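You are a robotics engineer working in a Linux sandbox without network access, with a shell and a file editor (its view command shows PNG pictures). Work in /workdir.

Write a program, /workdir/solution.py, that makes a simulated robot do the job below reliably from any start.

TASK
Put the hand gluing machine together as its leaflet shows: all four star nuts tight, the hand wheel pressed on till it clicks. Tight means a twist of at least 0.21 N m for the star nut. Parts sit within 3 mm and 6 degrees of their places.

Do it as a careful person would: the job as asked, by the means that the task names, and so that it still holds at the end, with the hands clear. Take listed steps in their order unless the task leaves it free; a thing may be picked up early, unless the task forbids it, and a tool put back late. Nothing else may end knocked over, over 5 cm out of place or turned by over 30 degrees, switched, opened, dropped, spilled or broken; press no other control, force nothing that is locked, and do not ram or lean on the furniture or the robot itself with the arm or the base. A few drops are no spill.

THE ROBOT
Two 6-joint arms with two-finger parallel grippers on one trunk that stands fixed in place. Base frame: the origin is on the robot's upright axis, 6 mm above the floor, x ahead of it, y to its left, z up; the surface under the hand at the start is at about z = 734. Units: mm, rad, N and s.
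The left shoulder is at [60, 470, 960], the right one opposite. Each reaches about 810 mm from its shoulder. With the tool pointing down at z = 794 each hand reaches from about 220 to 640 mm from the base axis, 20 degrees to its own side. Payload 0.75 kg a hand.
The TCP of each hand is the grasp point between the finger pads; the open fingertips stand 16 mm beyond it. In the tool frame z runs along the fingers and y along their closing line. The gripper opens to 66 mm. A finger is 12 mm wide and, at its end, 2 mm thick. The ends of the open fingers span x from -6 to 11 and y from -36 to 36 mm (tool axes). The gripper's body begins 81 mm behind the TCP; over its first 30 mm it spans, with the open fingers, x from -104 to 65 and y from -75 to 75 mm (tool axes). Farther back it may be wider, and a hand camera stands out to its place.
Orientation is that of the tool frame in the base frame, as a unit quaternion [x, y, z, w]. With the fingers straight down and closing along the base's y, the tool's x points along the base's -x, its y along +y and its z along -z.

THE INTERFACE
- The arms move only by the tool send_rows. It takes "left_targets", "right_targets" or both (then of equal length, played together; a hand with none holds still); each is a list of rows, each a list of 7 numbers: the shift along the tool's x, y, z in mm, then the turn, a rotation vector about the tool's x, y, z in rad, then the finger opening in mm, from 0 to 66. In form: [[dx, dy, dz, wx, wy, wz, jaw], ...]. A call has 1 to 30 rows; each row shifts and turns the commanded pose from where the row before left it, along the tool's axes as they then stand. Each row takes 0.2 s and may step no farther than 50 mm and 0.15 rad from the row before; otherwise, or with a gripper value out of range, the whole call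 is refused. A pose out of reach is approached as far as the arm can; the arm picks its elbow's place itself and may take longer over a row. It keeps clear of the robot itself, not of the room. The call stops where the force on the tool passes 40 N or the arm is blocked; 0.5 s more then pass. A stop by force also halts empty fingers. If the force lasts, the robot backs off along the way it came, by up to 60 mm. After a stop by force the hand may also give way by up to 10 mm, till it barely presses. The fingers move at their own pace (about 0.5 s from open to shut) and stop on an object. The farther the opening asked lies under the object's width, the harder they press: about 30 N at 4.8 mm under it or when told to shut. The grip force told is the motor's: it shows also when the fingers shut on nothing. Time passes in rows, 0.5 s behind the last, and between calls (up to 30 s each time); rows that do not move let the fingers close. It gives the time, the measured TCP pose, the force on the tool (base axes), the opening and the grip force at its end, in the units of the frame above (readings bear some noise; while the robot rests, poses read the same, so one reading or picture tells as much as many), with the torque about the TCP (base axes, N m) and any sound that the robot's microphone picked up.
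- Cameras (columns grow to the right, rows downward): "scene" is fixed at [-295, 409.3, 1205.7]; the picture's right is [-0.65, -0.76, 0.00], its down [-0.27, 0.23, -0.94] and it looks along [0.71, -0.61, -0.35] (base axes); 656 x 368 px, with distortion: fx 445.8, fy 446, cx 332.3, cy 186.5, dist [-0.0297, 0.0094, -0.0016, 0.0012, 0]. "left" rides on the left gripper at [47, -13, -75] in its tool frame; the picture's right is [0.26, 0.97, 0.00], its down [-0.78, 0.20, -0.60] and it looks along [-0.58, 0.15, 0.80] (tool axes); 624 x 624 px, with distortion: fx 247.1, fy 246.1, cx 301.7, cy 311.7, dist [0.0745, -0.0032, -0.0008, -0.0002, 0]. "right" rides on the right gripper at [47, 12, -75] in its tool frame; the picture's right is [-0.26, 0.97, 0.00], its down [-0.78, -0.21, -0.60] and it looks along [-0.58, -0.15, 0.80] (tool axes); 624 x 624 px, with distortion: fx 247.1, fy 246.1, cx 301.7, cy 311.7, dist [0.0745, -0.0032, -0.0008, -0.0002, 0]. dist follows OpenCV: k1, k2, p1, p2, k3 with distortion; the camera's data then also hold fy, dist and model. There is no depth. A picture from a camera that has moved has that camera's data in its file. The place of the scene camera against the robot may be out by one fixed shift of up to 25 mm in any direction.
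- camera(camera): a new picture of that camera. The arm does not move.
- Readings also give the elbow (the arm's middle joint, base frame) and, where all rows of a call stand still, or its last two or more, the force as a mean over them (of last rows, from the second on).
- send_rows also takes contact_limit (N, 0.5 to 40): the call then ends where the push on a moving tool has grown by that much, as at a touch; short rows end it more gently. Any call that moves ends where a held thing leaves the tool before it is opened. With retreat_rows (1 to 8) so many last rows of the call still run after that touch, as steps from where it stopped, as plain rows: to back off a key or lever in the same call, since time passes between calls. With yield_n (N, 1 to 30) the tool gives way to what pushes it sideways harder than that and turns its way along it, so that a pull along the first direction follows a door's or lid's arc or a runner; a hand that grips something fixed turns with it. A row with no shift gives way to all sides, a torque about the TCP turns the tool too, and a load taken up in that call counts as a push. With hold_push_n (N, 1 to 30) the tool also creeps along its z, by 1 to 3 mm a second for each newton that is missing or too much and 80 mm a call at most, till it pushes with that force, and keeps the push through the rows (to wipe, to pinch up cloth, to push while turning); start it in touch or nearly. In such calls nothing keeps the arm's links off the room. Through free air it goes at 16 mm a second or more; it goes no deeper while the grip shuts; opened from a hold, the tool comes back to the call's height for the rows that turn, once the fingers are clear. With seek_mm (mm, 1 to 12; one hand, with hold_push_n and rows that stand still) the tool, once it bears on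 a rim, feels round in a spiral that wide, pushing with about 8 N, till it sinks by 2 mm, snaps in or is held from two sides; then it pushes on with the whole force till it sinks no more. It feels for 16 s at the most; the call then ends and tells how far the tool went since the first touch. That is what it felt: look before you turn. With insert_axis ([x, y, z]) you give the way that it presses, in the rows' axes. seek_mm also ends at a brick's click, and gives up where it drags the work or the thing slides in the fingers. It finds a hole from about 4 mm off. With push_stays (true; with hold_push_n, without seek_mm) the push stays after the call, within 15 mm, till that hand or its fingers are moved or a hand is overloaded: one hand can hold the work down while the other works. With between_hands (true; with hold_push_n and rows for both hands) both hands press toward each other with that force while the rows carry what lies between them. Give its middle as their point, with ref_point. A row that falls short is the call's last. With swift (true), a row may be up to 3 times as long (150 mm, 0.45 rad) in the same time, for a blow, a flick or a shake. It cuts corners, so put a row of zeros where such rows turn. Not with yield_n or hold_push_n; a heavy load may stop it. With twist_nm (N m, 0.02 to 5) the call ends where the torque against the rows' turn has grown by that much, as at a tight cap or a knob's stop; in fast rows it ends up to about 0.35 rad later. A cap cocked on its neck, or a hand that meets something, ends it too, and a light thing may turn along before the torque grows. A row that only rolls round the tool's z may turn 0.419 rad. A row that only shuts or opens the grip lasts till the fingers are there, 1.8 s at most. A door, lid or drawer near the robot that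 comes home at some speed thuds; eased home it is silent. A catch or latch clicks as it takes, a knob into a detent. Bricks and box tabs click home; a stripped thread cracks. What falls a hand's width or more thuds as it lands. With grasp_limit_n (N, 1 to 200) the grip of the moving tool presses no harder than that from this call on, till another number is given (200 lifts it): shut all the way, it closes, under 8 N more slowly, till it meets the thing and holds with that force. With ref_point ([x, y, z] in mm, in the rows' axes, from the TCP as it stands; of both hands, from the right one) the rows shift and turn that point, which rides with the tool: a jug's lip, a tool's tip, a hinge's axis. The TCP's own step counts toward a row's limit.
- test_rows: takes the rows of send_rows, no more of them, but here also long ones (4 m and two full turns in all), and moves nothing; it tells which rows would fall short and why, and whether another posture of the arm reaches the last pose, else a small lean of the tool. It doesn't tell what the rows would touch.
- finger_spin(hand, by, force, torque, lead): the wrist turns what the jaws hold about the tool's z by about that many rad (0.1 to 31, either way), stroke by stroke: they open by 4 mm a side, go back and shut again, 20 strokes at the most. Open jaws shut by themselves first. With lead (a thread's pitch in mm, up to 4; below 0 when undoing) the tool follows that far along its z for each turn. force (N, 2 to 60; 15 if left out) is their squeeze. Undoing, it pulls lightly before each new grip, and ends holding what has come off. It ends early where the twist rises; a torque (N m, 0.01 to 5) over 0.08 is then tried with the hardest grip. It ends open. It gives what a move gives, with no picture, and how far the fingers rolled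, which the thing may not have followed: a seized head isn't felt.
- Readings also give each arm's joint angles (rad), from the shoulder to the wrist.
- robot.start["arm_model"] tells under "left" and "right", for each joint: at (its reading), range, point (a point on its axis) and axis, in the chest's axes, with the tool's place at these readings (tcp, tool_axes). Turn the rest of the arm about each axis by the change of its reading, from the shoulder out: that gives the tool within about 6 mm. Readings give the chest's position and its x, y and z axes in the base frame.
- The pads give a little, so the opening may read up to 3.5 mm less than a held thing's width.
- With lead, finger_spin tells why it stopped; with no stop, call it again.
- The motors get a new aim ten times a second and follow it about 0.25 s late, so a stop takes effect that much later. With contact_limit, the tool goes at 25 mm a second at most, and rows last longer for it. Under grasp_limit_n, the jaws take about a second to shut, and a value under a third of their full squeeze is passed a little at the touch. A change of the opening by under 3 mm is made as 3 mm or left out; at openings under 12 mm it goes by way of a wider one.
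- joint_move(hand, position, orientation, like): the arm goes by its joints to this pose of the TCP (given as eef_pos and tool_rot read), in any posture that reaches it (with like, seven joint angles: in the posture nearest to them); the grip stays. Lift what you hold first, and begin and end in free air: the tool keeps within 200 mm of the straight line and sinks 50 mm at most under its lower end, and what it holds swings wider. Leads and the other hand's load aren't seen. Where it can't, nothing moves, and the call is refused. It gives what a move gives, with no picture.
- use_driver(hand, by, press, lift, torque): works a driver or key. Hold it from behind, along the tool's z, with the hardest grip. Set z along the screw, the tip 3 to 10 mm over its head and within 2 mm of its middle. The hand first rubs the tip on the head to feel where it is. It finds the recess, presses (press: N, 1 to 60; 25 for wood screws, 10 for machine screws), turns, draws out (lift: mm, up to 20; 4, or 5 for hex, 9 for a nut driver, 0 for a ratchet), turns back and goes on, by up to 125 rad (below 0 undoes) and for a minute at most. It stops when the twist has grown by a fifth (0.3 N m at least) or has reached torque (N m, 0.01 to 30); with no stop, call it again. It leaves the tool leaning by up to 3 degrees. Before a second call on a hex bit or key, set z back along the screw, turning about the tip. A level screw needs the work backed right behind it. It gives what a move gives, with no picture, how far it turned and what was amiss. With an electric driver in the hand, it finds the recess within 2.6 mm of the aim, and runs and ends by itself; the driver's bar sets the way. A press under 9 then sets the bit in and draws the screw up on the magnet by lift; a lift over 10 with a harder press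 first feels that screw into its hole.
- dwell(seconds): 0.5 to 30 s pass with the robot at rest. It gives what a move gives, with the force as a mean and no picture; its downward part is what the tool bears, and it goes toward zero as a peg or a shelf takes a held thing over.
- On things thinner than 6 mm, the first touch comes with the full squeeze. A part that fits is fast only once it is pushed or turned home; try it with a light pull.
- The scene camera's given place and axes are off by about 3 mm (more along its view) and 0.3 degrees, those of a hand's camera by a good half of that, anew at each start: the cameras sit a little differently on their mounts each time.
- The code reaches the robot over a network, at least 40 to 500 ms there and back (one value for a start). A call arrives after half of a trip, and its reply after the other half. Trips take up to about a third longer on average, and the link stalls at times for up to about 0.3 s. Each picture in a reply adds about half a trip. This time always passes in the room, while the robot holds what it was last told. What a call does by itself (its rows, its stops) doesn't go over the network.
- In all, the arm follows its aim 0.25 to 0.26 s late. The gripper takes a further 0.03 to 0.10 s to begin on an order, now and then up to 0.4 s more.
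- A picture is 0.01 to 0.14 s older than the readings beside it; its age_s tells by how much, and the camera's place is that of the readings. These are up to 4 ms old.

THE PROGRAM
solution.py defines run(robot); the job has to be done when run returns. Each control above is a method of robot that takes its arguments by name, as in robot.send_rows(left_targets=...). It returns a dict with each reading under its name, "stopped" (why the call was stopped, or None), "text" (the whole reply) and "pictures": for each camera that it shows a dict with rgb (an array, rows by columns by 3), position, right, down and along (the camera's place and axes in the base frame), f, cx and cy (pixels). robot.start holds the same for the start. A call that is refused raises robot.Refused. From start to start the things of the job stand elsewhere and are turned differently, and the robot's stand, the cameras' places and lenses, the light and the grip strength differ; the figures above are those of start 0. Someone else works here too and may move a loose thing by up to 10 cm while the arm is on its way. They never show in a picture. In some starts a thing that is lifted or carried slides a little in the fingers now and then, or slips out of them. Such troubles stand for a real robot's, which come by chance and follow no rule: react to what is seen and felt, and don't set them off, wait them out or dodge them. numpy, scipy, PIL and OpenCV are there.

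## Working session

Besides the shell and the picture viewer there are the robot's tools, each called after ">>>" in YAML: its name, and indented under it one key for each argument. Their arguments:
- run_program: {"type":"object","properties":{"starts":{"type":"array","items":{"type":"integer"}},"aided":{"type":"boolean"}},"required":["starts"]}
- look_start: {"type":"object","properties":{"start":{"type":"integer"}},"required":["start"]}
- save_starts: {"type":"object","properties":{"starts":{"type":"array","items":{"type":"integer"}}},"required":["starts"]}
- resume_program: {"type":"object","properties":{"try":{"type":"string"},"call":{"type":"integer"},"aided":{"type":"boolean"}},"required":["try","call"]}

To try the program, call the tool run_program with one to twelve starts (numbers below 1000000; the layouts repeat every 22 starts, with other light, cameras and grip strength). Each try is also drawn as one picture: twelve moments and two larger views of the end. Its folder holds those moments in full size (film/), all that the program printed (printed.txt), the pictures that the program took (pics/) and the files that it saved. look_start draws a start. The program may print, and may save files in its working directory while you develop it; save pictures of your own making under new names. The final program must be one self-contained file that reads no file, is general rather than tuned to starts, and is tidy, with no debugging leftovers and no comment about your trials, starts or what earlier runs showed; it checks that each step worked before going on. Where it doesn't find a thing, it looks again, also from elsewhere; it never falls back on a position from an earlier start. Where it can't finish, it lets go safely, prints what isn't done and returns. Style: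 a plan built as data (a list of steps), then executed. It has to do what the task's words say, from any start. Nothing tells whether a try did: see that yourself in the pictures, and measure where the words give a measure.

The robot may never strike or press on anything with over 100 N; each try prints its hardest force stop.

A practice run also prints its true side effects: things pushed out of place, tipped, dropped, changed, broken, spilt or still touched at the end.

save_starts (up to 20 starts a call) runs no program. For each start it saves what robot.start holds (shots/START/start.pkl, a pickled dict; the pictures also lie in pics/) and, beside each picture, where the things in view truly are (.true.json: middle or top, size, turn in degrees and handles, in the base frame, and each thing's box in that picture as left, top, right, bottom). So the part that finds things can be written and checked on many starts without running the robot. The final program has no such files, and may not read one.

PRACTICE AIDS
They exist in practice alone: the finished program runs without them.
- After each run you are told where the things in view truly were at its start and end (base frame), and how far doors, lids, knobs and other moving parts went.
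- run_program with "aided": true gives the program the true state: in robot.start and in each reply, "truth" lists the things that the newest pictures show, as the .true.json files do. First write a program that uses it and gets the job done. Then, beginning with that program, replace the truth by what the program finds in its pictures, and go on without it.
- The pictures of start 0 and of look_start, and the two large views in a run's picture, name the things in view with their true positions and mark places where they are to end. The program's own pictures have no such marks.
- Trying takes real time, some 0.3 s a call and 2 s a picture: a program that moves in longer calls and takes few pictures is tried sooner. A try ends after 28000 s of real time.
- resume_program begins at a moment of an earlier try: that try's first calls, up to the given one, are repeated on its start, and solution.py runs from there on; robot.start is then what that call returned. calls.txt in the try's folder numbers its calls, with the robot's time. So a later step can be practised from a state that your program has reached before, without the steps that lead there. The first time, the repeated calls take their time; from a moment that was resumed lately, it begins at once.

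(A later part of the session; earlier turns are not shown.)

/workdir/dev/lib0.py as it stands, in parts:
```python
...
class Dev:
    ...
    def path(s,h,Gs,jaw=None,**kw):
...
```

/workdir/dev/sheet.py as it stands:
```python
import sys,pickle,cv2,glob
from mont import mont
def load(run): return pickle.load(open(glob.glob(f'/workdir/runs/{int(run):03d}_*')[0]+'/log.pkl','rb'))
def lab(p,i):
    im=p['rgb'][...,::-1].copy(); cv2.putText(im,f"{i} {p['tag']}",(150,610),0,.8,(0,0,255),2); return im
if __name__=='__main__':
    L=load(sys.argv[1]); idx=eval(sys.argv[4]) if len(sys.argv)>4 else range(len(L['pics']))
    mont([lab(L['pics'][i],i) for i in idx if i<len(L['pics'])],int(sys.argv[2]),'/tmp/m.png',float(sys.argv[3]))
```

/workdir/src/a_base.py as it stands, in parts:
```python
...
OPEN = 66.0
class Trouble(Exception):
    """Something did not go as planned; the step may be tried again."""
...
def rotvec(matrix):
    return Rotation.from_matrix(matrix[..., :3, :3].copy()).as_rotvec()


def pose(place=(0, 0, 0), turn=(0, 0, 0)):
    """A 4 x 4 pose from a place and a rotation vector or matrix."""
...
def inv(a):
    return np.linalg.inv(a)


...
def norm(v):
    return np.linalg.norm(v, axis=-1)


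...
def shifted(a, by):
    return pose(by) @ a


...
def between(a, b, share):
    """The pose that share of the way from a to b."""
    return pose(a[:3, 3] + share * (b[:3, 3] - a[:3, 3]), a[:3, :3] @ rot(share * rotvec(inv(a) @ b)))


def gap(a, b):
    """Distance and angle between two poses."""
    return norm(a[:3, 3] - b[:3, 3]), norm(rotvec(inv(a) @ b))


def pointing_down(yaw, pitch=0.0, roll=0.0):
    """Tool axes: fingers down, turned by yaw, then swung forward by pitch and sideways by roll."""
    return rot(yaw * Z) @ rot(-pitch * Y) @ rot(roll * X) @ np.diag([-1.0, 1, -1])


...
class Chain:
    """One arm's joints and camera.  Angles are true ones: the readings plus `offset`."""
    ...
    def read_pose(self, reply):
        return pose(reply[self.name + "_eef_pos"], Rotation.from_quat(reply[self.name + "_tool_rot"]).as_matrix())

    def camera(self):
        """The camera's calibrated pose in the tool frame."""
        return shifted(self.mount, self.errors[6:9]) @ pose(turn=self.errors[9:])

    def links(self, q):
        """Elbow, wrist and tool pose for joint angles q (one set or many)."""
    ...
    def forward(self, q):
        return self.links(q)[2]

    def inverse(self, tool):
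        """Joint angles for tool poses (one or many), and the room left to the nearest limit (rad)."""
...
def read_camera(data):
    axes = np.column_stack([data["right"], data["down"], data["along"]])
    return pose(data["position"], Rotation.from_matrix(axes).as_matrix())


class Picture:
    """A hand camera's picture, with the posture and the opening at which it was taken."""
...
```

View /workdir/dev/leaflet.png

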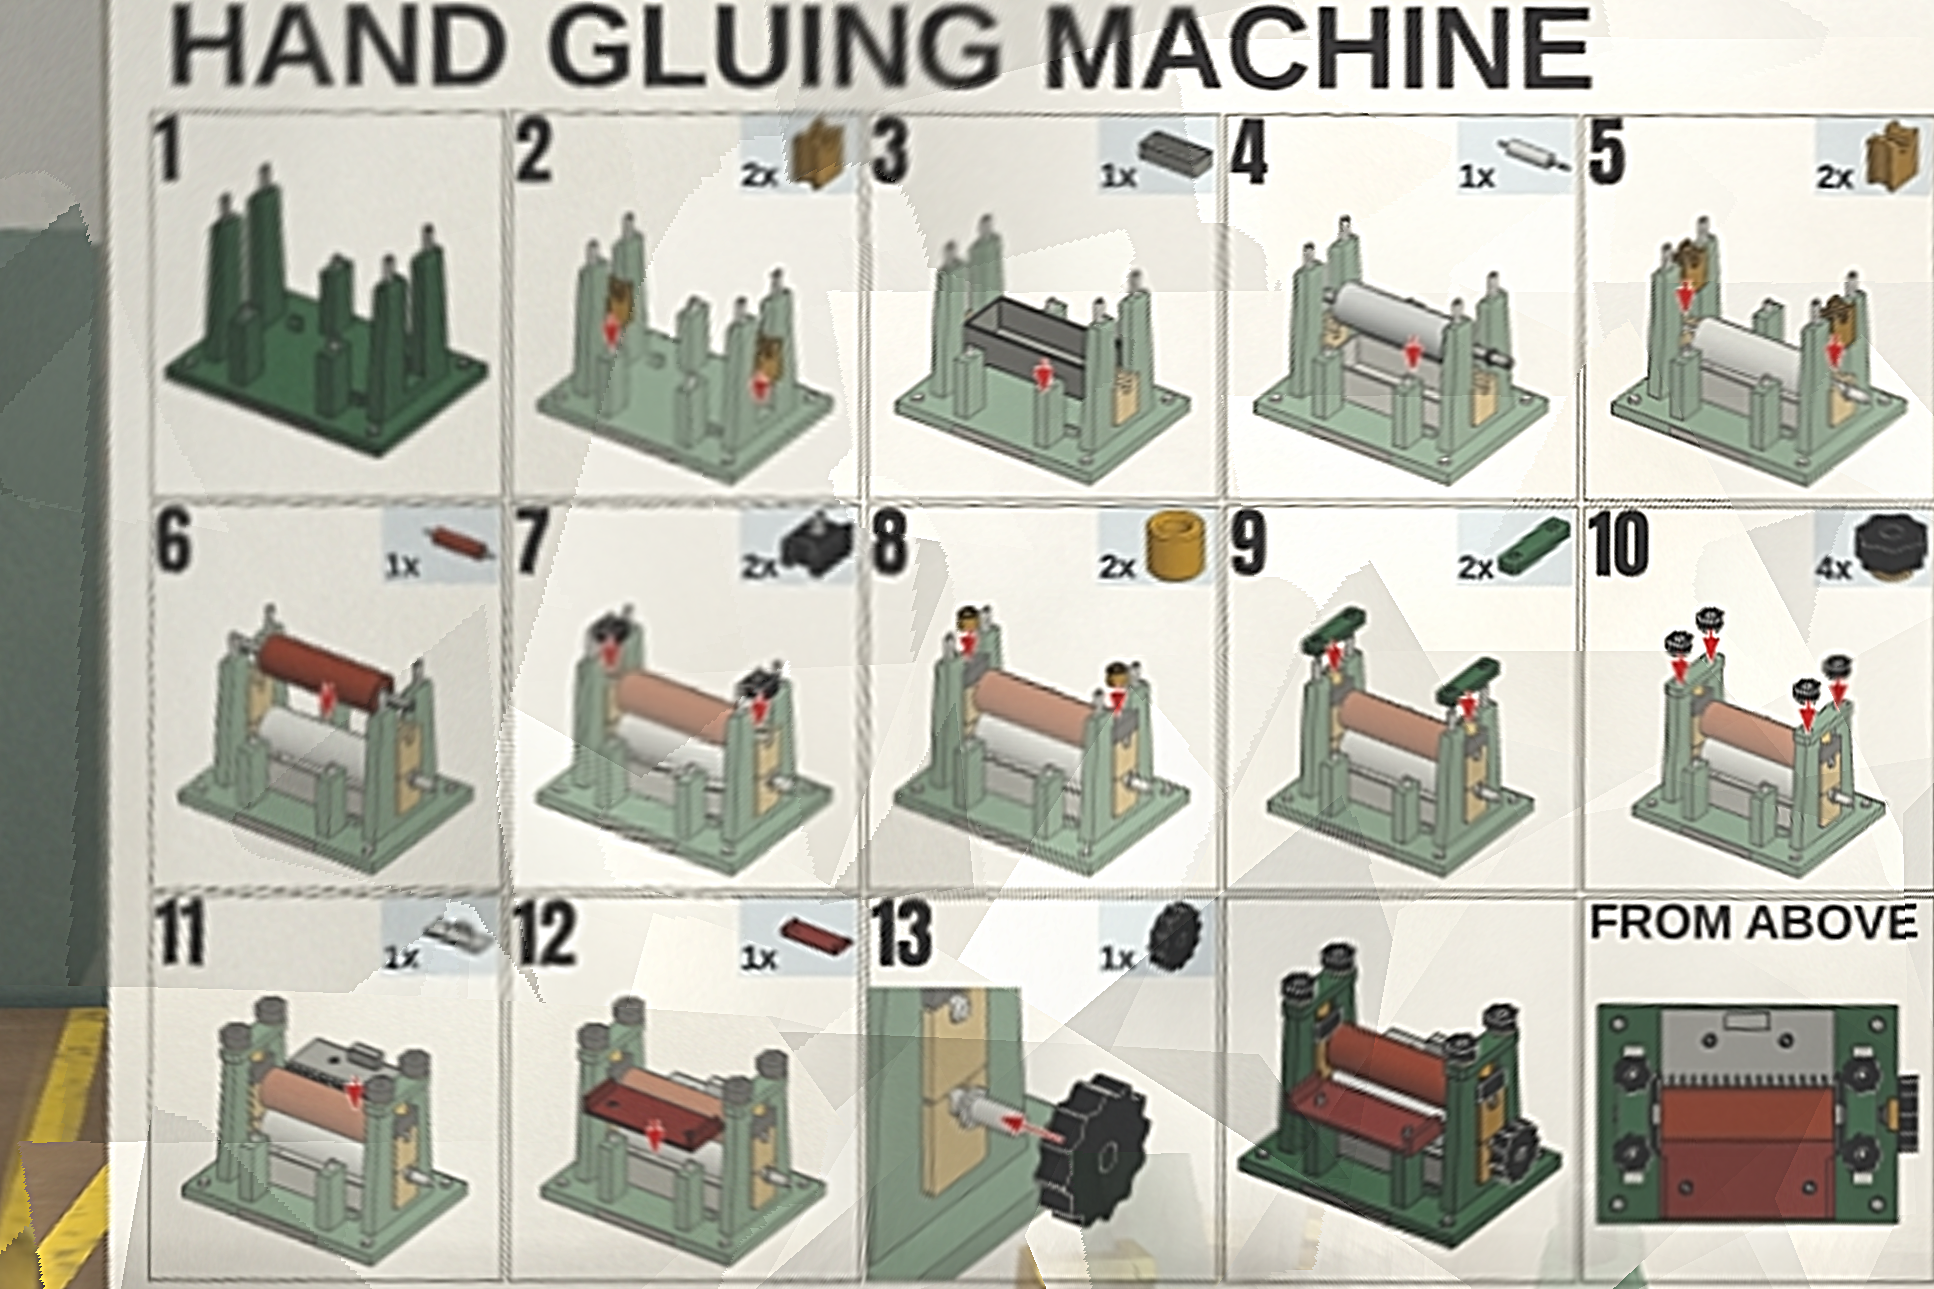

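```bash
cd /workdir/dev; cat mont.py; cat truths.py; cat ../solution.py; python3 sheet.py 6 5 0.6; ls ../shots/2 ../shots/2/pics
```

```text
import cv2,sys,numpy as np
def mont(ims,cols,out,scale=1):
    ims=[cv2.imread(i) if isinstance(i,str) else i for i in ims]
    h=max(i.shape[0] for i in ims);w=max(i.shape[1] for i in ims)
    rows=(len(ims)+cols-1)//cols
    M=np.zeros((rows*h,cols*w,3),np.uint8)
    for k,i in enumerate(ims):
        M[k//cols*h:k//cols*h+i.shape[0],k%cols*w:k%cols*w+i.shape[1]]=i
    if scale!=1: M=cv2.resize(M,None,fx=scale,fy=scale,interpolation=cv2.INTER_AREA if scale<1 else cv2.INTER_CUBIC)
    cv2.imwrite(out,M)
if __name__=='__main__':
    mont(sys.argv[4:],int(sys.argv[2]),sys.argv[1],float(sys.argv[3]))
import json,glob,collections
T={}
for s in list(range(24))+[44]:
    d={}
    for f in glob.glob(f'shots/{s}/pics/*.true.json'):
        for t in json.load(open(f))['things']:
            d[(t['name'],tuple(t.get('centre',t.get('top',[0]))))]=t
    T[s]=list(d.values())
if __name__=='__main__':
    by=collections.defaultdict(list)
    for s,ts in T.items():
        for t in ts: by[t['name']].append((s,t))
    for n,l in by.items():
        print(n,len(l),set(tuple(t['size']) for s,t in l), set(k for s,t in l for k in t))
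        print('  ',' '.join(f"{s}:({t['centre'][0]:.0f},{t['centre'][1]:.0f},{t['centre'][2]:.0f};{t['yaw']:.0f})" for s,t in l if len(l)<30 or s<4))
        import numpy as np
        a=np.array([t['centre']+[t['yaw']] for s,t in l]); print('   range',a.min(0),a.max(0))
import sys; sys.path.insert(0,'/workdir/dev')
from lib0 import *
def run(robot):
    d=Dev(robot)
    d.jgo('right',d.solve('right',T(down(20),[380,-330,1050])))
    d.jgo('left',d.solve('left',T(down(),[370,120,960])))
    G=view('right',[370,120,1010],300,90,68,off=22)
    q,e=d.kin['right'].ik(G,[1.,0,1.6,1,.6,-1.]);print(q,e,G)
    d.go('right',T(down(60,30),[400,-200,1080]));d.go('right',G,extra=3);d.show('right')
    for yaw in (0,-90,-180,90):
        for jaw in (66,24):
            d.jgo('left',d.solve('left',T(down(yaw),[370,120,960])),jaw);d.go('left',d.cmd['left'],extra=5);d.pic('right',f'{yaw} {jaw}');d.pic('left',f'{yaw} {jaw}')
        d.jgo('left',d.solve('left',T(down(yaw),[370,35,1000])),24);d.go('left',d.cmd['left'],extra=5);d.pic('right',f'near {yaw}');d.pic('left',f'near {yaw}')
        d.jgo('left',d.solve('left',T(down(yaw),[370,120,960])),jaw)
    d.go('right',T(down(60,30),[400,-200,1080]));d.go('right',T(down(0,25),[500,-380,950]))
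    for jaw in (66,55,45,35,25,15,8,0,20,40):
        d.go('right',d.cmd['right'],jaw,extra=4);d.pic('right',f'own {jaw}');print(jaw,d.last['right_grip_width'],d.last['right_grasp_force'])
    d.save()
../shots/2:
pics
start.pkl

../shots/2/pics:
000_left.json
000_left.png
000_left.true.json
000_right.json
000_right.png
000_right.true.json
000_scene.json
000_scene.png
000_scene.true.json
```

View /tmp/m.png

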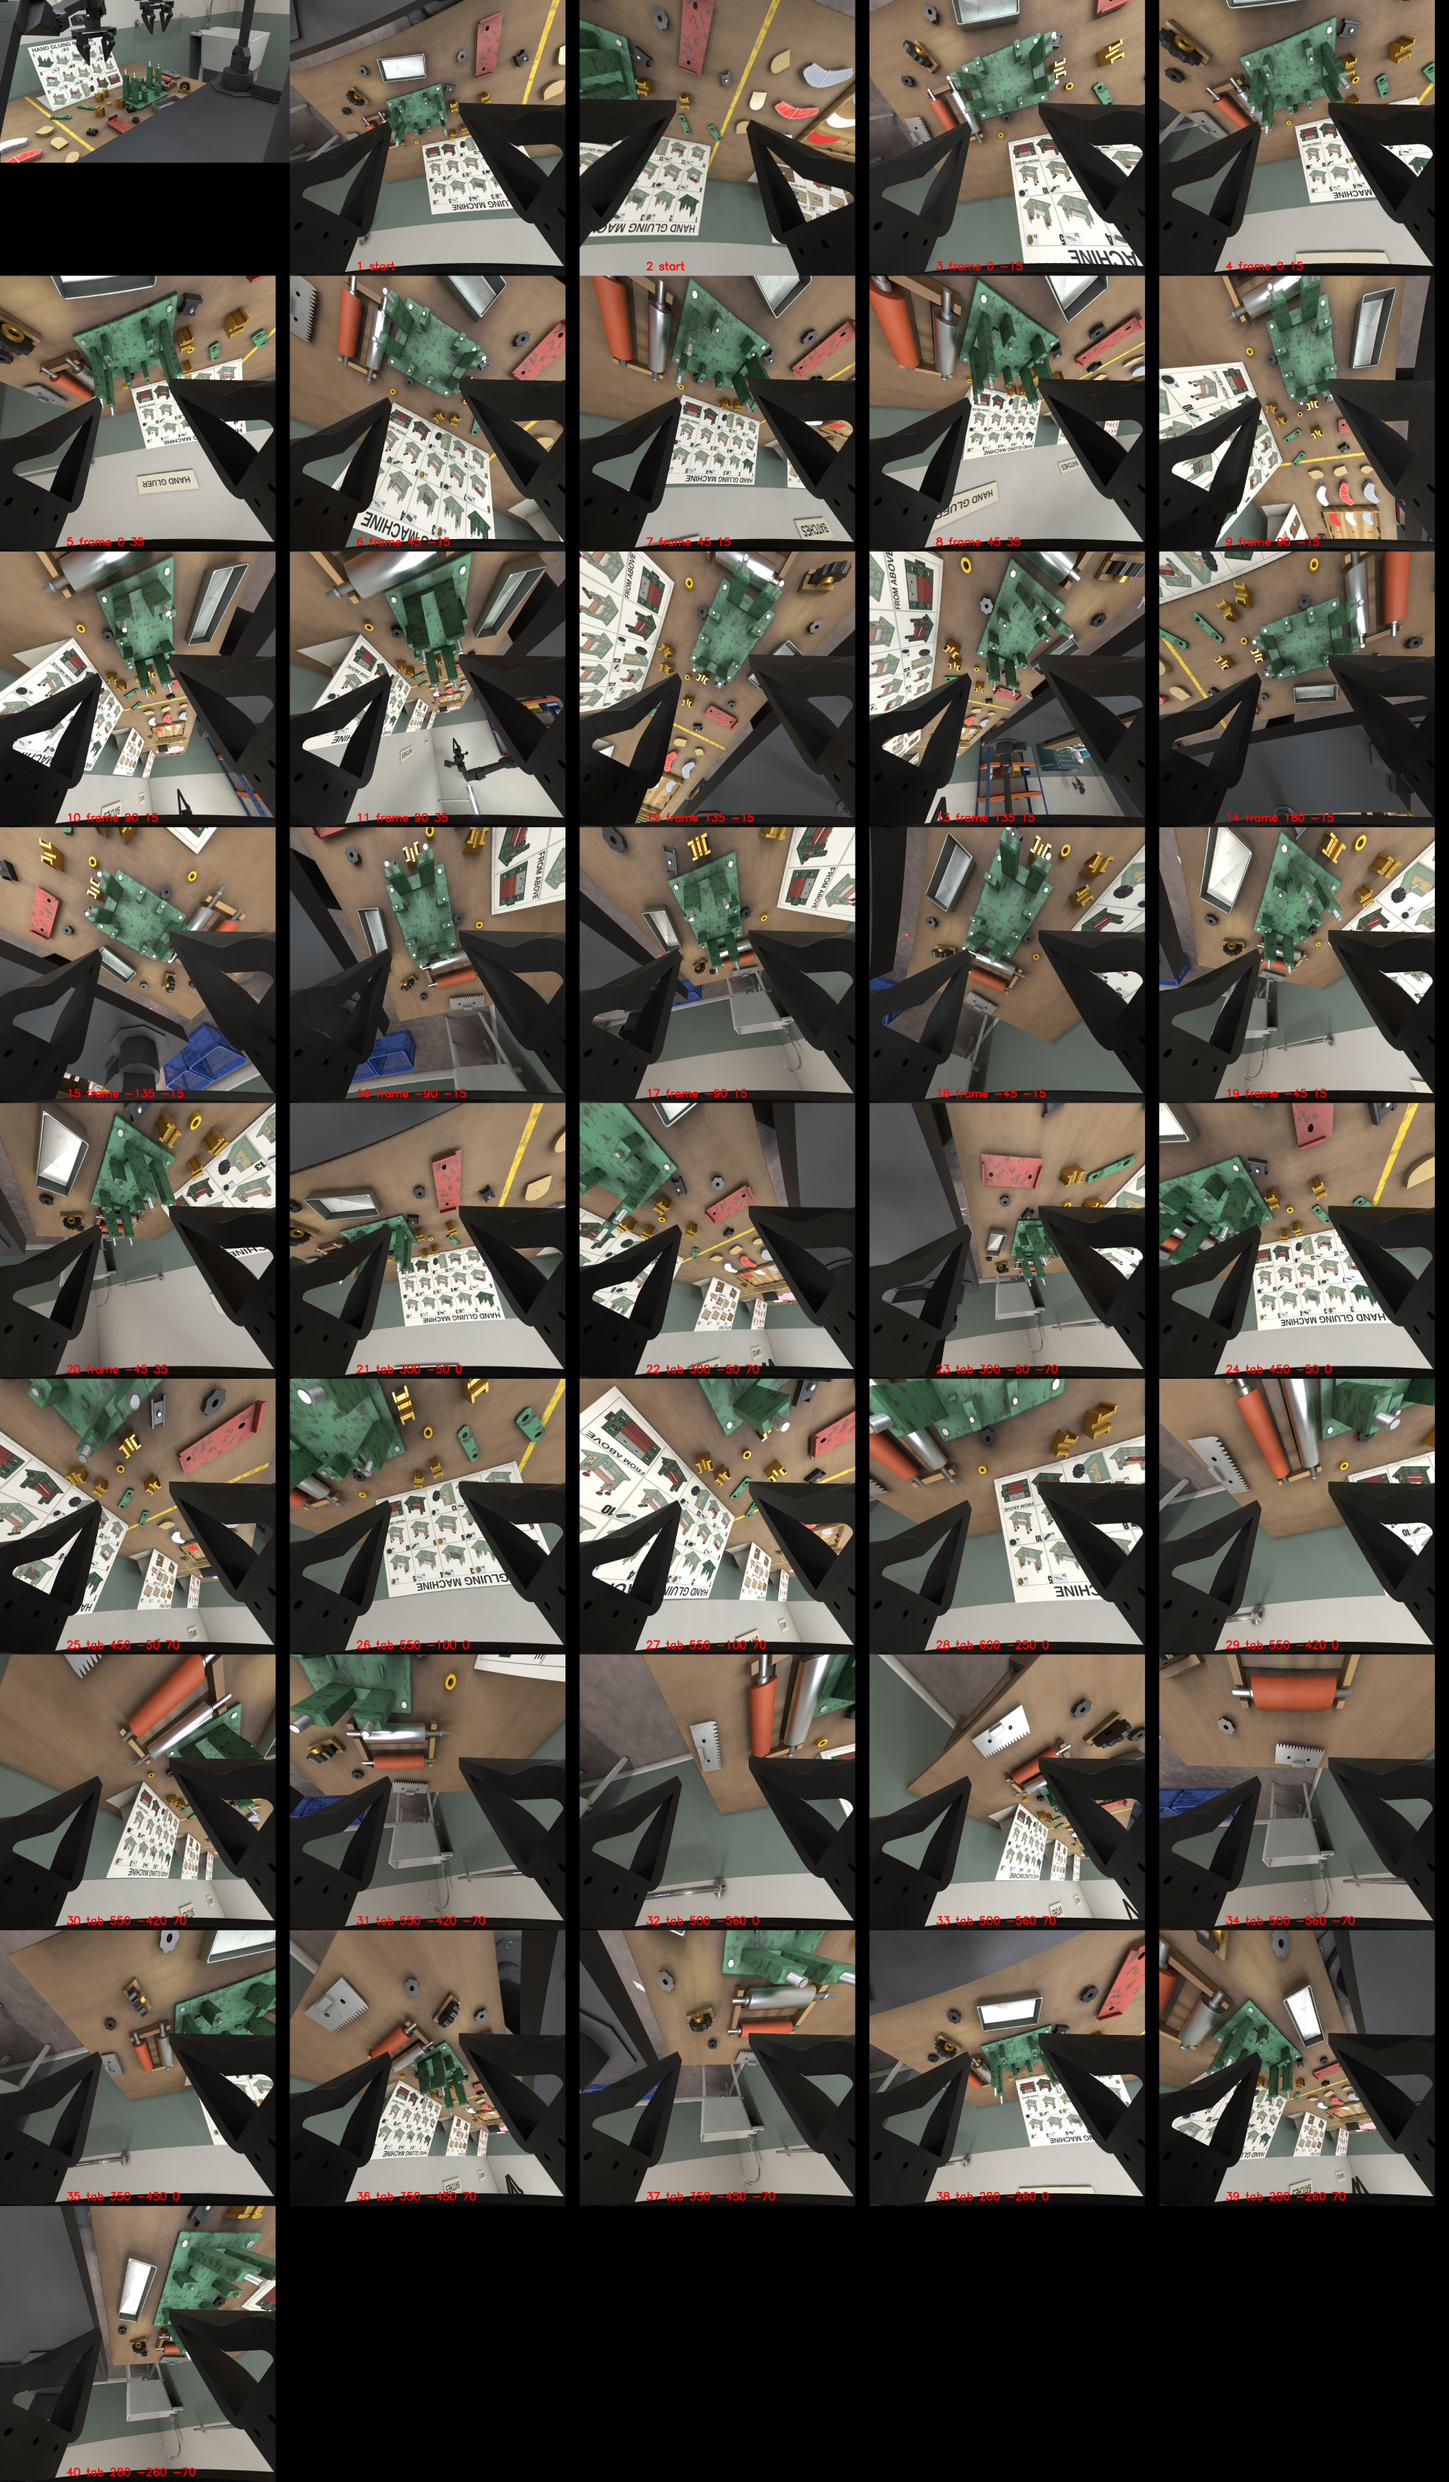

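```bash
cd /workdir; python3 dev/mont.py /tmp/m.png 4 0.72 $(for i in $(seq 0 21); do echo shots/$i/pics/000_scene.png; done); python3 - <<'E'
import pickle,numpy as np
np.set_printoptions(suppress=True,precision=2,linewidth=200)
for s in range(22):
    d=pickle.load(open(f'/workdir/shots/{s}/start.pkl','rb'))
    print(s,d['left_eef_pos'],d['right_eef_pos'],np.array(d['pictures']['scene']['position']).round())
print(d['arm_model']['right']['range'],d['arm_model']['left']['range'])
print(d['text'])
E
```

```text
0 [279.0, 81.0, 1069.9] [360.4, -211.6, 1021.6] [-295.  409. 1206.]
1 [307.1, 176.9, 1110.5] [286.5, -46.2, 1069.4] [-218.  468. 1321.]
2 [350.2, 51.0, 1024.6] [294.3, -197.0, 1098.9] [-229.  457. 1238.]
3 [279.6, 79.4, 1094.6] [306.2, -178.2, 1075.5] [ 438.  739. 1325.]
4 [324.4, 142.0, 1025.6] [317.6, -156.3, 1061.4] [ 147.  661. 1193.]
5 [281.5, 71.7, 1052.4] [372.6, -189.9, 1026.6] [ 232.  725. 1224.]
6 [263.1, 124.0, 1102.2] [345.4, -77.7, 1029.8] [ 174.  816. 1190.]
7 [303.8, 184.0, 1113.9] [324.1, -143.3, 1061.6] [ -30.   58. 2146.]
8 [351.6, 46.7, 1017.2] [295.1, -196.1, 1101.9] [-157.  419. 1243.]
9 [338.4, 105.0, 1025.6] [343.4, -238.3, 1026.7] [  89.  678. 1238.]
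10 [396.4, 470.2, 1091.3] [370.9, -392.4, 1095.3] [  111. -1144.  1301.]
11 [284.8, 56.4, 1061.5] [376.5, -266.2, 1034.0] [   86. -1010.  1282.]
12 [262.6, 122.8, 1083.3] [395.7, -470.5, 1079.9] [-305.  346. 1284.]
13 [316.2, 161.5, 1094.8] [332.2, -123.6, 1028.6] [ 198.  757. 1190.]
14 [346.0, 78.0, 1031.4] [287.9, -206.8, 1144.4] [ 243.  559. 1252.]
15 [346.3, 74.0, 1021.5] [292.8, -199.6, 1111.9] [ 271.  593. 1176.]
16 [347.7, 68.1, 1027.6] [304.5, -181.0, 1070.9] [ 217.  640. 1176.]
17 [288.4, 36.9, 1067.2] [334.3, -252.1, 1070.0] [ 168.  655. 1131.]
18 [188.2, 470.1, 913.7] [187.5, -469.9, 913.3] [ 663.  782. 1198.]
19 [325.6, 139.6, 1034.0] [317.6, -157.8, 1034.5] [ -111. -1337.  1209.]
20 [289.8, 22.2, 1072.7] [397.6, -293.1, 1069.7] [ 125.  640. 1169.]
21 [289.8, 13.4, 1060.2] [302.6, -328.4, 1131.4] [-210.  200. 1326.]
[[-3.05433, 3.05433], [-1.81514, 1.22173], [0.0, 0.0], [0.03491, 3.10669], [-3.05433, 3.05433], [-1.8326, 2.19911], [-3.05433, 3.05433]] [[-3.05433, 3.05433], [-1.81514, 1.22173], [0.0, 0.0], [0.03491, 3.10669], [-3.05433, 3.05433], [-1.8326, 2.19911], [-3.05433, 3.05433]]
t: 0.0
left_eef_pos: [289.8, 13.4, 1060.2]
left_tool_rot: [0.001, 1.0, 0.007, -0.003]
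left_force: [-1.6, 1.3, -2.0]
left_wrist_torque: [-0.06, -0.01, -0.01]
left_grip_width: 66.0
left_grasp_force: 0.0
left_joint angles: [1.105, 0.663, 0.0, 0.567, 0.0, 1.929, 1.101]
left_elbow: [163.8, 263.0, 1159.8]
right_eef_pos: [302.6, -328.4, 1131.4]
right_tool_rot: [0.0, 1.0, -0.003, -0.003]
right_force: [-0.6, 0.1, 0.5]
right_wrist_torque: [0.0, 0.0, 0.0]
right_grip_width: 66.0
right_grasp_force: 0.0
right_joint angles: [0.529, -0.229, 0.0, 1.58, 0.0, 1.801, 0.527]
right_elbow: [51.2, -475.1, 1266.1]
chest position: [-0.0, 0.1, 960.0]
chest axes: [[1.0, 0.0, 0.0], [0.0, 1.0, 0.0], [0.0, 0.0, 1.0]]
```

View /tmp/m.png

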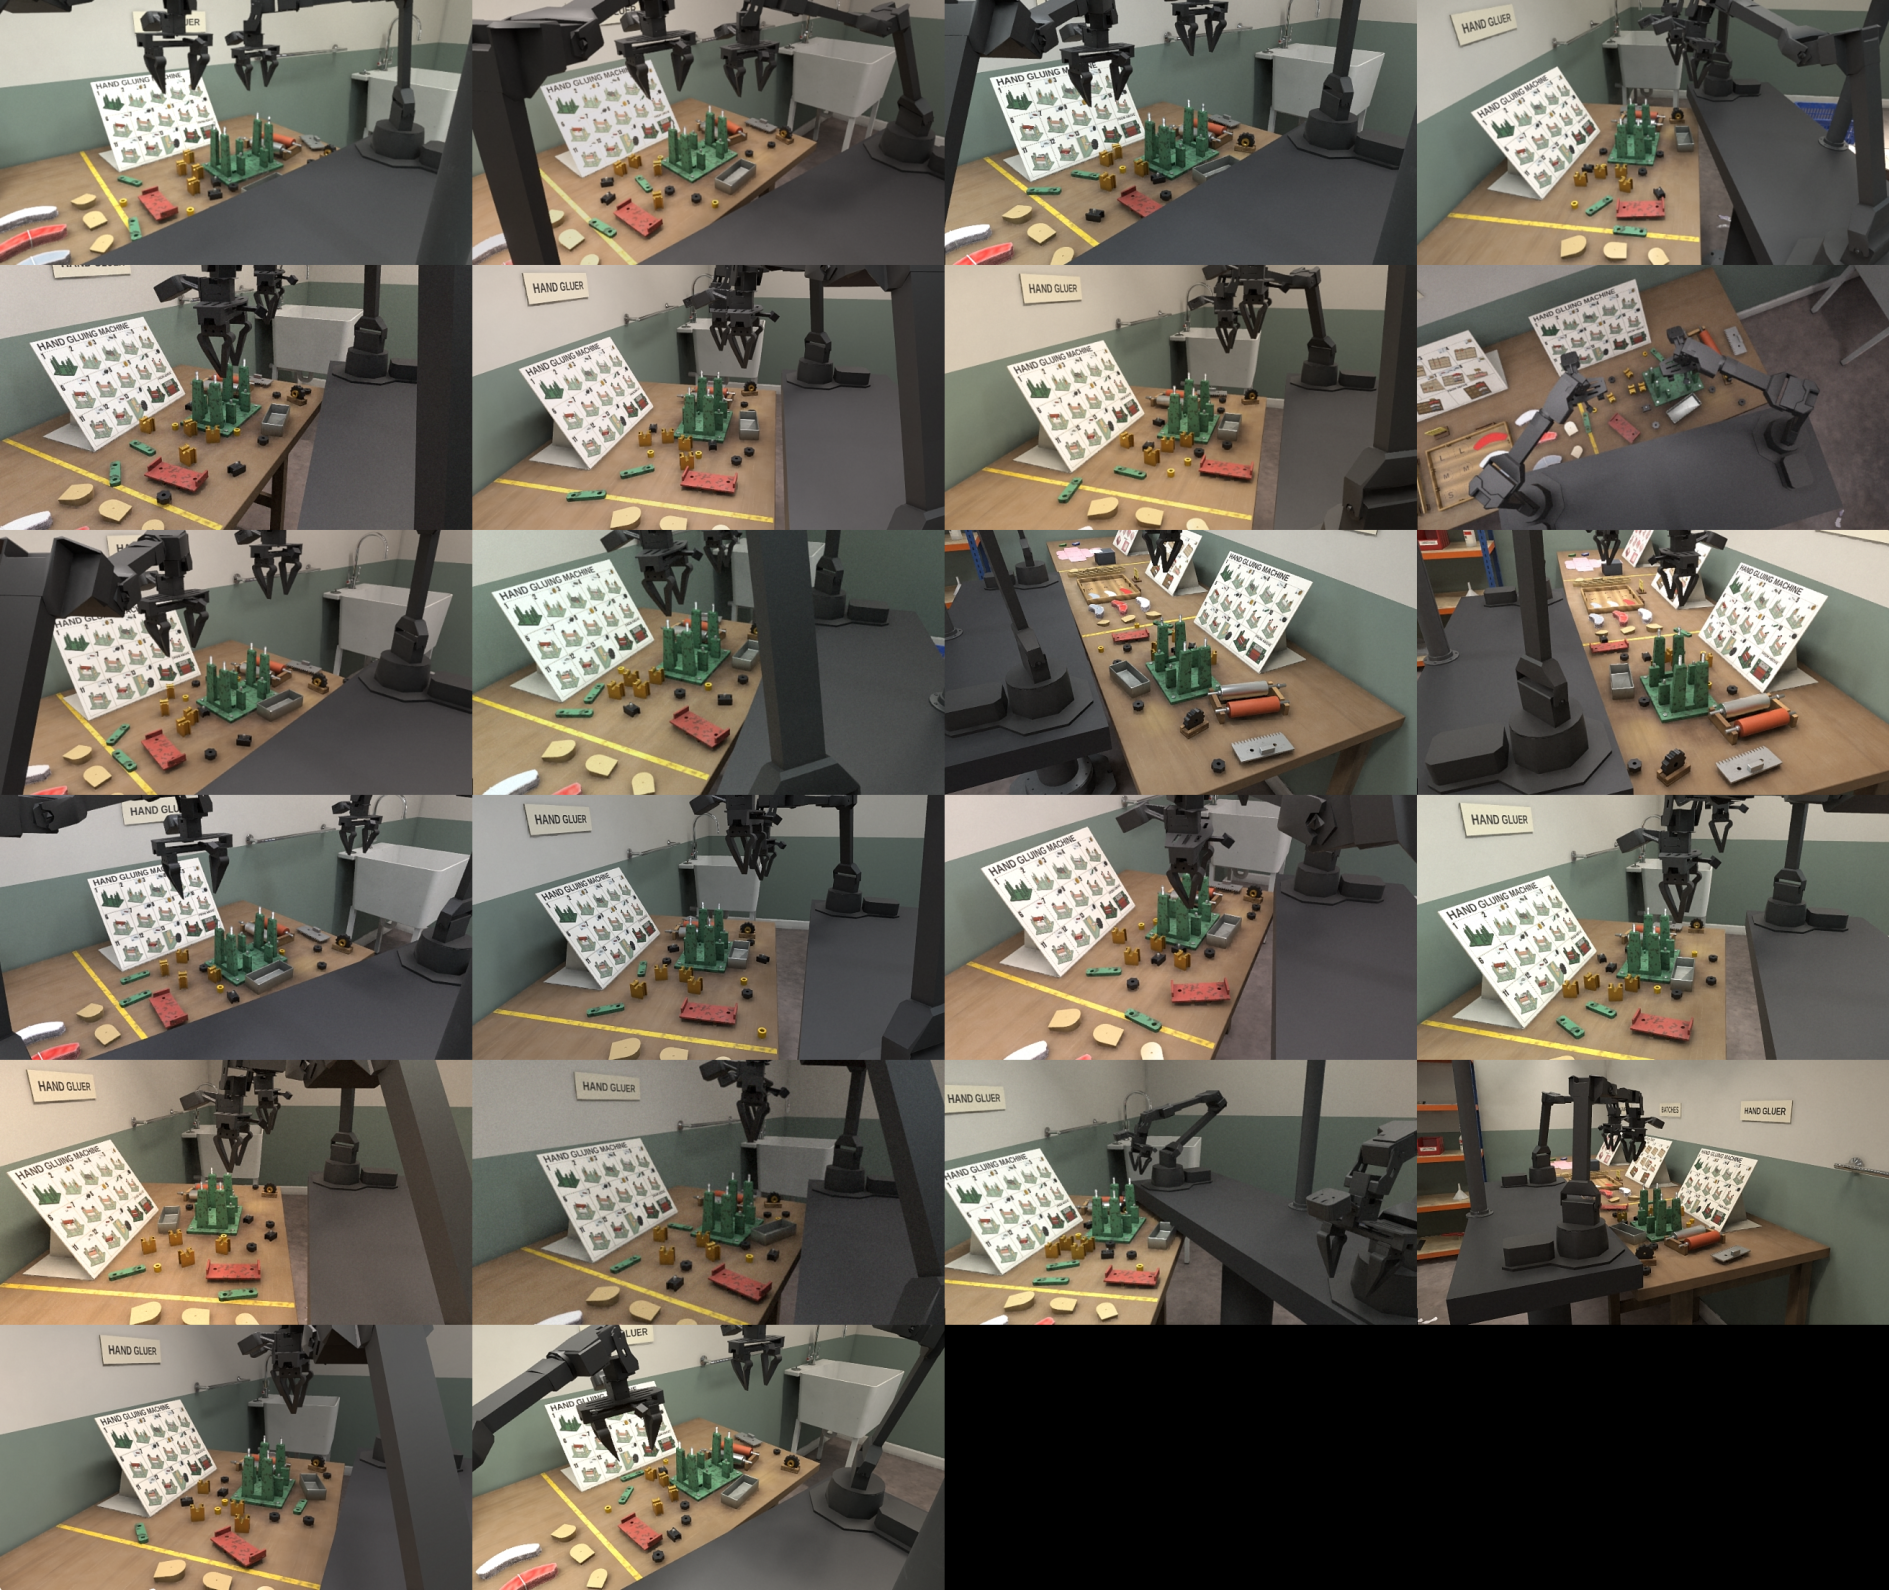

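```bash
cd /workdir/dev; cat kfit.py; cat > lagfit.py <<'E'
import sys;sys.path.insert(0,'/workdir/src')
from a_base import *
from sheet import load
np.set_printoptions(suppress=True,precision=2,linewidth=200)
def weight(c,q):
    d=np.vstack([q,q+1e-4*np.eye(6)]);e,w,t=c.links(d)
    U=0.8*e[:,2]+0.45*w[:,2]+0.95*(t@[-8,0,-110,1])[:,2]
    return (U[1:]-U[0])*1e4*9.81e-3
for runs in ([5],[6,7,9]):
  for h in('left','right'):
    D=[]
    for r in runs:
        L=load(r);st=dict(L['start'],pictures={p['cam']:p for p in L['pics'][:3]});c=Chain(st,h)
        prev=np.array(st[h+'_joint angles'])[c.JOINTS]
        for l in L['log']:
            if l['h']!=h:continue
            q=np.array(l[h+'_joint angles'])[c.JOINTS];qc=c.inverse(l['cmd'])[0]
            D.append((q-qc,q-prev,weight(c,q)));prev=q
    if len(D)<10:continue
    D=np.array(D);print(runs,h,len(D))
    for j in range(6):
        lag,mv,w=D[:,:,j].T;ok=(abs(mv)>.004)&(abs(lag)<.07)
        A=np.c_[np.ones(len(w)),w,np.sign(mv),np.sign(mv)*abs(w)][ok]
        r=least_squares(lambda x:np.r_[A@x-lag[ok]*1e3,x*.02],np.zeros(4),loss='soft_l1');print(j,ok.sum(),r.x,'res',np.percentile(abs(r.fun),[50,80,95]),'tau',w.min().round(2),w.max().round(2))
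E
python3 lagfit.py; head -c 2500 ../runs/005_start0/printed.txt
```

```text
from sfm import *
from scipy.optimize import least_squares
def tau(k,q):
    M,P,A=k.fk(q,True)
    ms=[(1,.79,P[1]+.69*(P[2]-P[1])),(2,.32,P[2]+.35*(P[4]-P[2])),(3,.41,P[2]+.84*(P[4]-P[2])),(4,.115,P[4]+.23*(M[:3,3]-P[4])),(5,.59,M[:3,:3]@[-27,0,-90]+M[:3,3])]
    return np.array([sum(m*9.81e-3*np.cross(c-P[j],[0,0,-1])@A[j] for l,m,c in ms if l>=j) for j in range(6)])
if __name__=='__main__':
    S=pickle.load(open(sys.argv[1]+'.pkl','rb'));Ls={r:load(r) for r,i in S['ids']};h=sys.argv[2]
    k=Kin(list(Ls.values())[0]['start'],h); cnt=np.bincount(S['ci'],S['e']<1.5)
    sel=[n for n,(r,i) in enumerate(S['ids']) if Ls[r]['pics'][i]['cam']==h and cnt[n]>150]
    P=[Ls[S['ids'][n][0]]['pics'][S['ids'][n][1]] for n in sel];C=S['C'][sel]
    Q=np.array([p['read'][h+'_joint angles'] for p in P])[:,J];TA=np.array([tau(k,q) for q in Q])
    E=np.array([np.linalg.inv(k.fk(q))@camT(p) for q,p in zip(Q,P)]);print(E.mean(0).round(4).tolist(),E.std(0)[:3,3]);E=E.mean(0);E[:3,:3]=Ro.from_matrix(E[:3,:3]).as_matrix();Q=np.array([.75*k.ik(camT(p)@np.linalg.inv(E),q)[0]+.25*q for p,q in zip(P,Q)])
    for mode in range(4):
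        def f(x):
            o=[]
            for q,t,c in zip(Q,TA,C):
                M=k.fk(q+x[7:13]+x[19:25]*t*(mode&1)+x[25:31]*np.tanh(t/.02)*(mode>>1))@T(rot(x[16:19]),x[13:16])@E
                p=rot(x[3:6])@(c[:3,3]-[440,-245,740])*(1+x[6])+[440,-245,740]+x[:3]
                o.append(np.r_[p-M[:3,3],200*log(rot(x[3:6])@c[:3,:3]@M[:3,:3].T)])
            return np.r_[np.ravel(o),x[7:13]*10,x[13:16]*.3,x[16:19]*150,x[19:]*.1]
        r=least_squares(f,np.zeros(31),x_scale='jac');x=r.x;res=r.fun[:6*len(Q)].reshape(-1,6)
        print(mode,'rms',res.std(0),'sim',x[:3],x[3:7]*1e3,'\n off',x[7:13]*1e3,'cam',x[13:16],x[16:19]*1e3,'\n compl',x[19:25]*1e3,'lash',x[25:]*1e3)
    print(TA.min(0),TA.max(0))
    C=S['C'].copy();R=rot(x[3:6]);o=np.array([440,-245,740]);C[:,:3,:3]=R@C[:,:3,:3];C[:,:3,3]=(C[:,:3,3]-o)@R.T*(1+x[6])+o+x[:3]
    S['C']=C;S['X']=(S['X']-o)@R.T*(1+x[6])+o+x[:3];pickle.dump(S,open(sys.argv[1]+'.pkl','wb'))
[5] right 62
0 8 [ 0.15  0.   -2.19  0.  ] res [0.32 1.66 2.37] tau 0.0 0.0
1 9 [-47.61  -7.38   9.46  -3.74] res [0.21 1.71 3.9 ] tau -9.25 -6.32
2 31 [-133.36  -31.31   15.11   -5.96] res [2.34 4.37 5.66] tau -4.22 -3.99
3 5 [  4.73  36.26  -4.66 -29.57] res [0.27 0.99 3.9 ] tau -0.16 0.07
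4 22 [  5.01  14.99  -3.64 -12.36] res [1.09 3.52 7.69] tau -0.21 0.12
5 9 [-3.02  0.18 -2.2   0.32] res [0.16 0.74 2.81] tau -0.0 0.0
[6, 7, 9] left 58
0 29 [-0.93  0.   -1.85  0.  ] res [ 0.64  2.71 10.22] tau -0.0 0.0
1 41 [-25.8   -3.77 -20.61   0.23] res [ 1.85  4.4  11.55] tau -10.68 -5.64
2 35 [ 56.53  14.31 -36.55   8.56] res [ 2.62  7.67 16.19] tau -4.27 -3.15
3 19 [  5.11   5.39   9.21 -32.97] res [ 2.15  9.33 11.16] tau -0.43 0.35
4 35 [  1.18 -31.69  -1.24  19.48] res [2.13 7.29 8.55] tau -0.48 0.36
5 35 [-2.34 81.15 -2.61 -3.29] res [ 2.78  6.19 15.87] tau -0.01 0.01
[6, 7, 9] right 135
0 98 [-0.69  0.   -1.97  0.  ] res [1.83 4.19 9.53] tau -0.0 0.0
1 123 [-2.56 -2.28 -5.95 -1.81] res [ 3.14  6.1  10.64] tau -10.5 -1.15
2 110 [ 7.5   2.36 -9.99  0.94] res [ 3.86  8.81 13.36] tau -4.54 -1.37
3 103 [ 6.34 14.21 -3.43 -4.11] res [ 4.45 11.64 18.98] tau -0.48 0.61
4 114 [ 1.55 -3.04 -2.7   5.6 ] res [ 3.79  7.29 10.63] tau -0.48 0.63
5 117 [-5.06 -6.51 -2.69 19.79] res [ 3.44  7.22 13.67] tau -0.02 0.03
zero 0.8 cmd [ 360.4 -211.6 1021.6] err [-0.1  0.2  0. ] [ 0.1  0.1 -0. ] dq [-1.  1. -0.  2.  0. -1.] F [-2.1, -1.0, -1.1] [0.05, -0.11, 0.01] 
zero 1.6 cmd [ 360.4 -211.6 1021.6] err [-0.1  0.2  0. ] [ 0.1  0.1 -0. ] dq [-1.  1. -0.  2.  0. -1.] F [-2.1, -1.4, -0.1] [0.04, -0.11, 0.04] 
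go 3.1 cmd [ 480. -200.  960.] err [-2.2  0.4  1.4] [-0.   0.   0.2] dq [ 3. -8.  9. -0. -1.  1.] F [-7.1, -4.7, -2.2] [0.1, -0.1, 0.0] 
zero 4.0 cmd [ 480. -200.  960.] err [-1.1  0.9  1.3] [ 0.1 -0.1  0.2] dq [ 3. -4.  2. -0.  1. -1.] F [-7.0, -3.9, -1.9] [0.08, -0.15, 0.0] 
zero 5.2 cmd [ 480. -200.  960.] err [-1.1  0.9  1.3] [ 0.1 -0.1  0.2] dq [ 3. -4.  2. -0.  1. -1.] F [-7.6, -4.7, -2.9] [0.14, -0.14, -0.03] 
zero 6.7 cmd [ 480. -200.  960.] err [-1.1  0.9  1.3] [ 0.1 -0.1  0.2] dq [ 3. -4.  2. -0.  1. -1.] F [-8.2, -4.3, -2.5] [0.07, -0.15, 0.0] 
ax0 1 7.6 cmd [ 481. -200.  960.] err [-1.3  1.   1.2] [ 0.1 -0.1  0.2] dq [ 2. -4.  5. -0. -1. -0.] F [-7.0, -4.3, -2.9] [0.09, -0.12, 0.0] 
ax0 2 8.5 cmd [ 482. -200.  960.] err [-1.9  0.1  1.2] [0.  0.  0.2] dq [ 2. -8.  9. -0. -2. -1.] F [-7.8, -4.8, -2.2] [0.11, -0.15, -0.03] 
ax0 3 9.4 cmd [ 483. -200.  960.] err [-1.9  0.2  1.9] [ 0.1 -0.1  0.2] dq [ 3. -9.  9. -0. -3. -2.] F [-8.2, -5.4, -2.0] [0.11, -0.16, 0.0] 
ax0 4 10.2 cmd [ 484. -200.  960.] err [-2.2  0.4  1.3] [ 0.1 -0.1  0.2] dq [  2. -10.  10.  -0.  -3.  -1.] F [-8.0, -4.4, -3.3] [0.12, -0.15, 0.01] 
ax0 6 11.1 cmd [ 486. -200.  960.] err [-2.1  0.5  1.1] [ 0.1 -0.1  0.2] dq [ 2. -7.  9. -0. -3. -0.] F [-8.1, -4.1, -2.9] [0.1, -0.15, -0.01] 
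ax0 8 12.0 cmd [ 488. -200.  960.] err [-2.3  1.2  1.7] [ 0.1 -0.1  0.2] dq [ 4. -7.  8. -0. -0.  0.] F [-7.2, -6.0, -2.8] [0.06, -0.18, -0.01] 
ax0 7 12.8 cmd [ 487. -200.  960.] err [-1.2  1.   1.8] [ 0.  -0.1  0.2] dq [ 3. -4.  2. -0.  2. -1.] F [-5.3, -3.3, -1.4] [0.05, -0.02, -0.02] 
ax0 6 13.7 cmd [ 486. -200.  960.] err [-0.3  1.   1.8] [ 0.  -0.1  0.2] dq [ 2. -0. -4. -0.  4. -2.] F [-0.1, 0.7, 0.7] [-0.06, 0.07, -0.03] 
ax0 5 14.6 cmd [ 485. -200.  960.] err [0.7 1.  1.8] [ 0.  -0.1  0.2] dq [  1.   3. -10.  -0.   7.  -3.] F [0.2, 1.0, 0.9] [-0.02, 0.11, -0.01] 
ax0 4 15.6 cmd [ 484. -200.  960.] err [1.1 0.7 0.7] [0.  0.1 0.2] dq [  0.   6. -13.  -0.   7.  -4.] F [3.4, 2.7, 2.2] [-0.08, 0.16, 0.0] 
ax0 2 16.4 cmd [ 482. -200.  960.] err [ 1.5  0.8 -2.6] [-0.2  0.3  0.3] dq [ -0.  13. -12.  -0.   7.  -4.] F [5.2, 3.3, 1.6] [-0.09, 0.15, -0.03] 
ax0 0 17.3 cmd [ 480. -200.  960.] err [ 0.9 -0.1 -7.6] [-0.5  
```

```bash
cd /workdir; cat > src/c_arm.py <<'E'
from b_geom import *
# ---------------------------------------------------------------- moving an arm

class Arm:
    """Moves one arm along joint paths, leading each joint by what its friction makes it trail."""

    SAG = np.array([0, 10, -2, 5, 2, -3]) * 1e-3
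    PLAY = np.array([2, 15, 9, 3, 3, 2]) * 1e-3

    def __init__(self, robot, name):
        self.robot, self.name = robot, name
        self.chain = Chain(robot.start, name)
        self.aim = self.chain.read_pose(robot.start)
        self.opening = OPEN
        self.sag, self.way = self.SAG.copy(), np.zeros(6)
        self.read(robot.start)
        self.goal = self.angles

    def read(self, reply):
        self.reply = reply
        rough = self.chain.forward(np.array(reply[self.name + "_joint angles"])[Chain.JOINTS])
        self.angles = self.chain.inverse(pose(reply[self.name + "_eef_pos"], rough[:3, :3]))[0]
        self.width = reply[self.name + "_grip_width"]

    @property
    def q(self):
        return self.angles + self.chain.offset

    @property
    def tool(self):
        return self.chain.forward(self.q)

    def picture(self):
        data = self.robot.camera(camera=self.name)["pictures"][self.name]
        angles = self.chain.inverse(read_camera(data) @ inv(self.chain.mount))[0]
        return Picture(data, self.chain, angles, self.width)

    def send(self, aims, rest=2, **options):
        """Sends the rows that take the commanded pose through the aims, and `rest` still ones."""
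        poses = [self.aim]
        for aim in aims:
            last = poses[-1]
            count = int(max(np.divide(gap(last, aim), (48, 0.145)))) + 1
            poses += [between(last, aim, (n + 1) / count) for n in range(count)]
        poses += poses[-1:] * rest
        steps = [inv(a) @ b for a, b in zip(poses, poses[1:])]
        rows = [[*map(float, step[:3, 3]), *map(float, rotvec(step)), float(self.opening)] for step in steps]
        for first in range(0, len(rows), 30):
            self.read(self.robot.send_rows(**{self.name + "_targets": rows[first:first + 30]}, **options))
            if self.reply["stopped"]:
                self.aim, self.goal = self.chain.forward(self.angles), self.angles
                raise Trouble(f"the {self.name} arm was stopped: {self.reply['stopped']}")
        self.aim = poses[-1]

    def follow(self, path, free=True, rest=2, **options):
        """Goes through true joint angles, one row each.  In free air it learns how far the joints trail."""
        aims, before = [], self.angles
        for goal in np.asarray(path) - self.chain.offset:
            self.way = np.clip(self.way + (goal - self.goal) / 6e-4, -1, 1)
            self.goal = goal
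            aims.append(goal - self.sag + self.way * self.PLAY)
        self.send(self.chain.forward(np.array(aims)), rest, **options)
        if free:
            self.sag = self.sag + self.angles - self.goal
            self.goal = self.angles

    def paced(self, postures, speed):
        """Rows along a chain of postures, easing in and out, at about `speed` mm a row at most."""
        postures = np.array(postures)
        tools = self.chain.forward(postures)
        turns = norm(rotvec(inv(tools[:-1]) @ tools[1:]))
        lengths = np.r_[0, np.cumsum(np.maximum(norm(np.diff(tools[:, :3, 3], axis=0)), 280 * turns) + 1e-6)]
        count = int(lengths[-1] / speed) + 3
        rates = np.minimum(np.minimum(np.arange(count), np.arange(count)[::-1]) + 1, 3)
        marks = np.cumsum(rates) / rates.sum() * lengths[-1]
        return np.column_stack([np.interp(marks, lengths, column) for column in postures.T])
E
cat > dev/rec.py <<'E'
import pickle,time,cv2,numpy as np
class Rec:
    "robot proxy that logs every call"
    def __init__(s,robot):
        s._r=robot;s.start=robot.start;s.Refused=robot.Refused;s.f=open('rec.pkl','wb');s.n=0;s.real=0;s._put(('start',{},robot.start,0))
    def _put(s,x): pickle.dump(x,s.f);s.f.flush()
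    def __getattr__(s,name):
        if name.startswith('__'): raise AttributeError(name)
        def call(**kw):
            t=time.time();r=getattr(s._r,name)(**kw);t=time.time()-t;s.n+=1;s.real+=t;s._put((name,kw,r,t));return r
        return call
def records(run):
    import glob
    f=open(glob.glob(f'/workdir/runs/{int(run):03d}_*')[0]+'/rec.pkl','rb');out=[]
    while True:
        try: out.append(pickle.load(f))
        except Exception: return out
E
cat > solution.py <<'E'
import sys; sys.path[:0]=['/workdir/dev','/workdir/src']
from c_arm import *
from rec import *
np.set_printoptions(suppress=True,precision=1,linewidth=200)
def run(robot):
    robot=Rec(robot);L=[]
    l=Arm(robot,'left');a=Arm(robot,'right');rng=np.random.default_rng(1)
    l.follow(l.paced(np.linspace(l.q,l.chain.inverse(pose([330,470,1050],pointing_down(0)))[0],20),35))
    def go(q,tag,speed=35,rest=2):
        q0=a.q
        a.follow(a.paced(np.linspace(a.q,q,20),speed) if speed else [q],rest=rest)
        L.append((tag,q0,q,a.q,a.chain.inverse(a.aim)[0],a.reply))
    for k in range(10):
        while True:
            G=pose(rng.uniform([300,-520,975],[540,-50,985]),pointing_down(rng.uniform(-1.5,2),rng.uniform(-.3,.4)))
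            q,room=a.chain.inverse(np.array([shifted(G,40*Z),G,shifted(G,-20*Z),shifted(G,rng.normal(size=3)*1.5)]))
            if room.min()>0:break
        go(q[0],'far');go(q[1],'near',10)
        for i in range(3): go(q[1],'fix',0)
        for i in range(3): go(q[3],'shift',0)
        go(a.q,'rest',0)
        go(q[2]-q[1]+q[3],'down',3);go(q[0],'up',10)
    pickle.dump((a.chain,L),open('servo.pkl','wb'));print(robot.n,robot.real)
E
```

```text
(no output)
```

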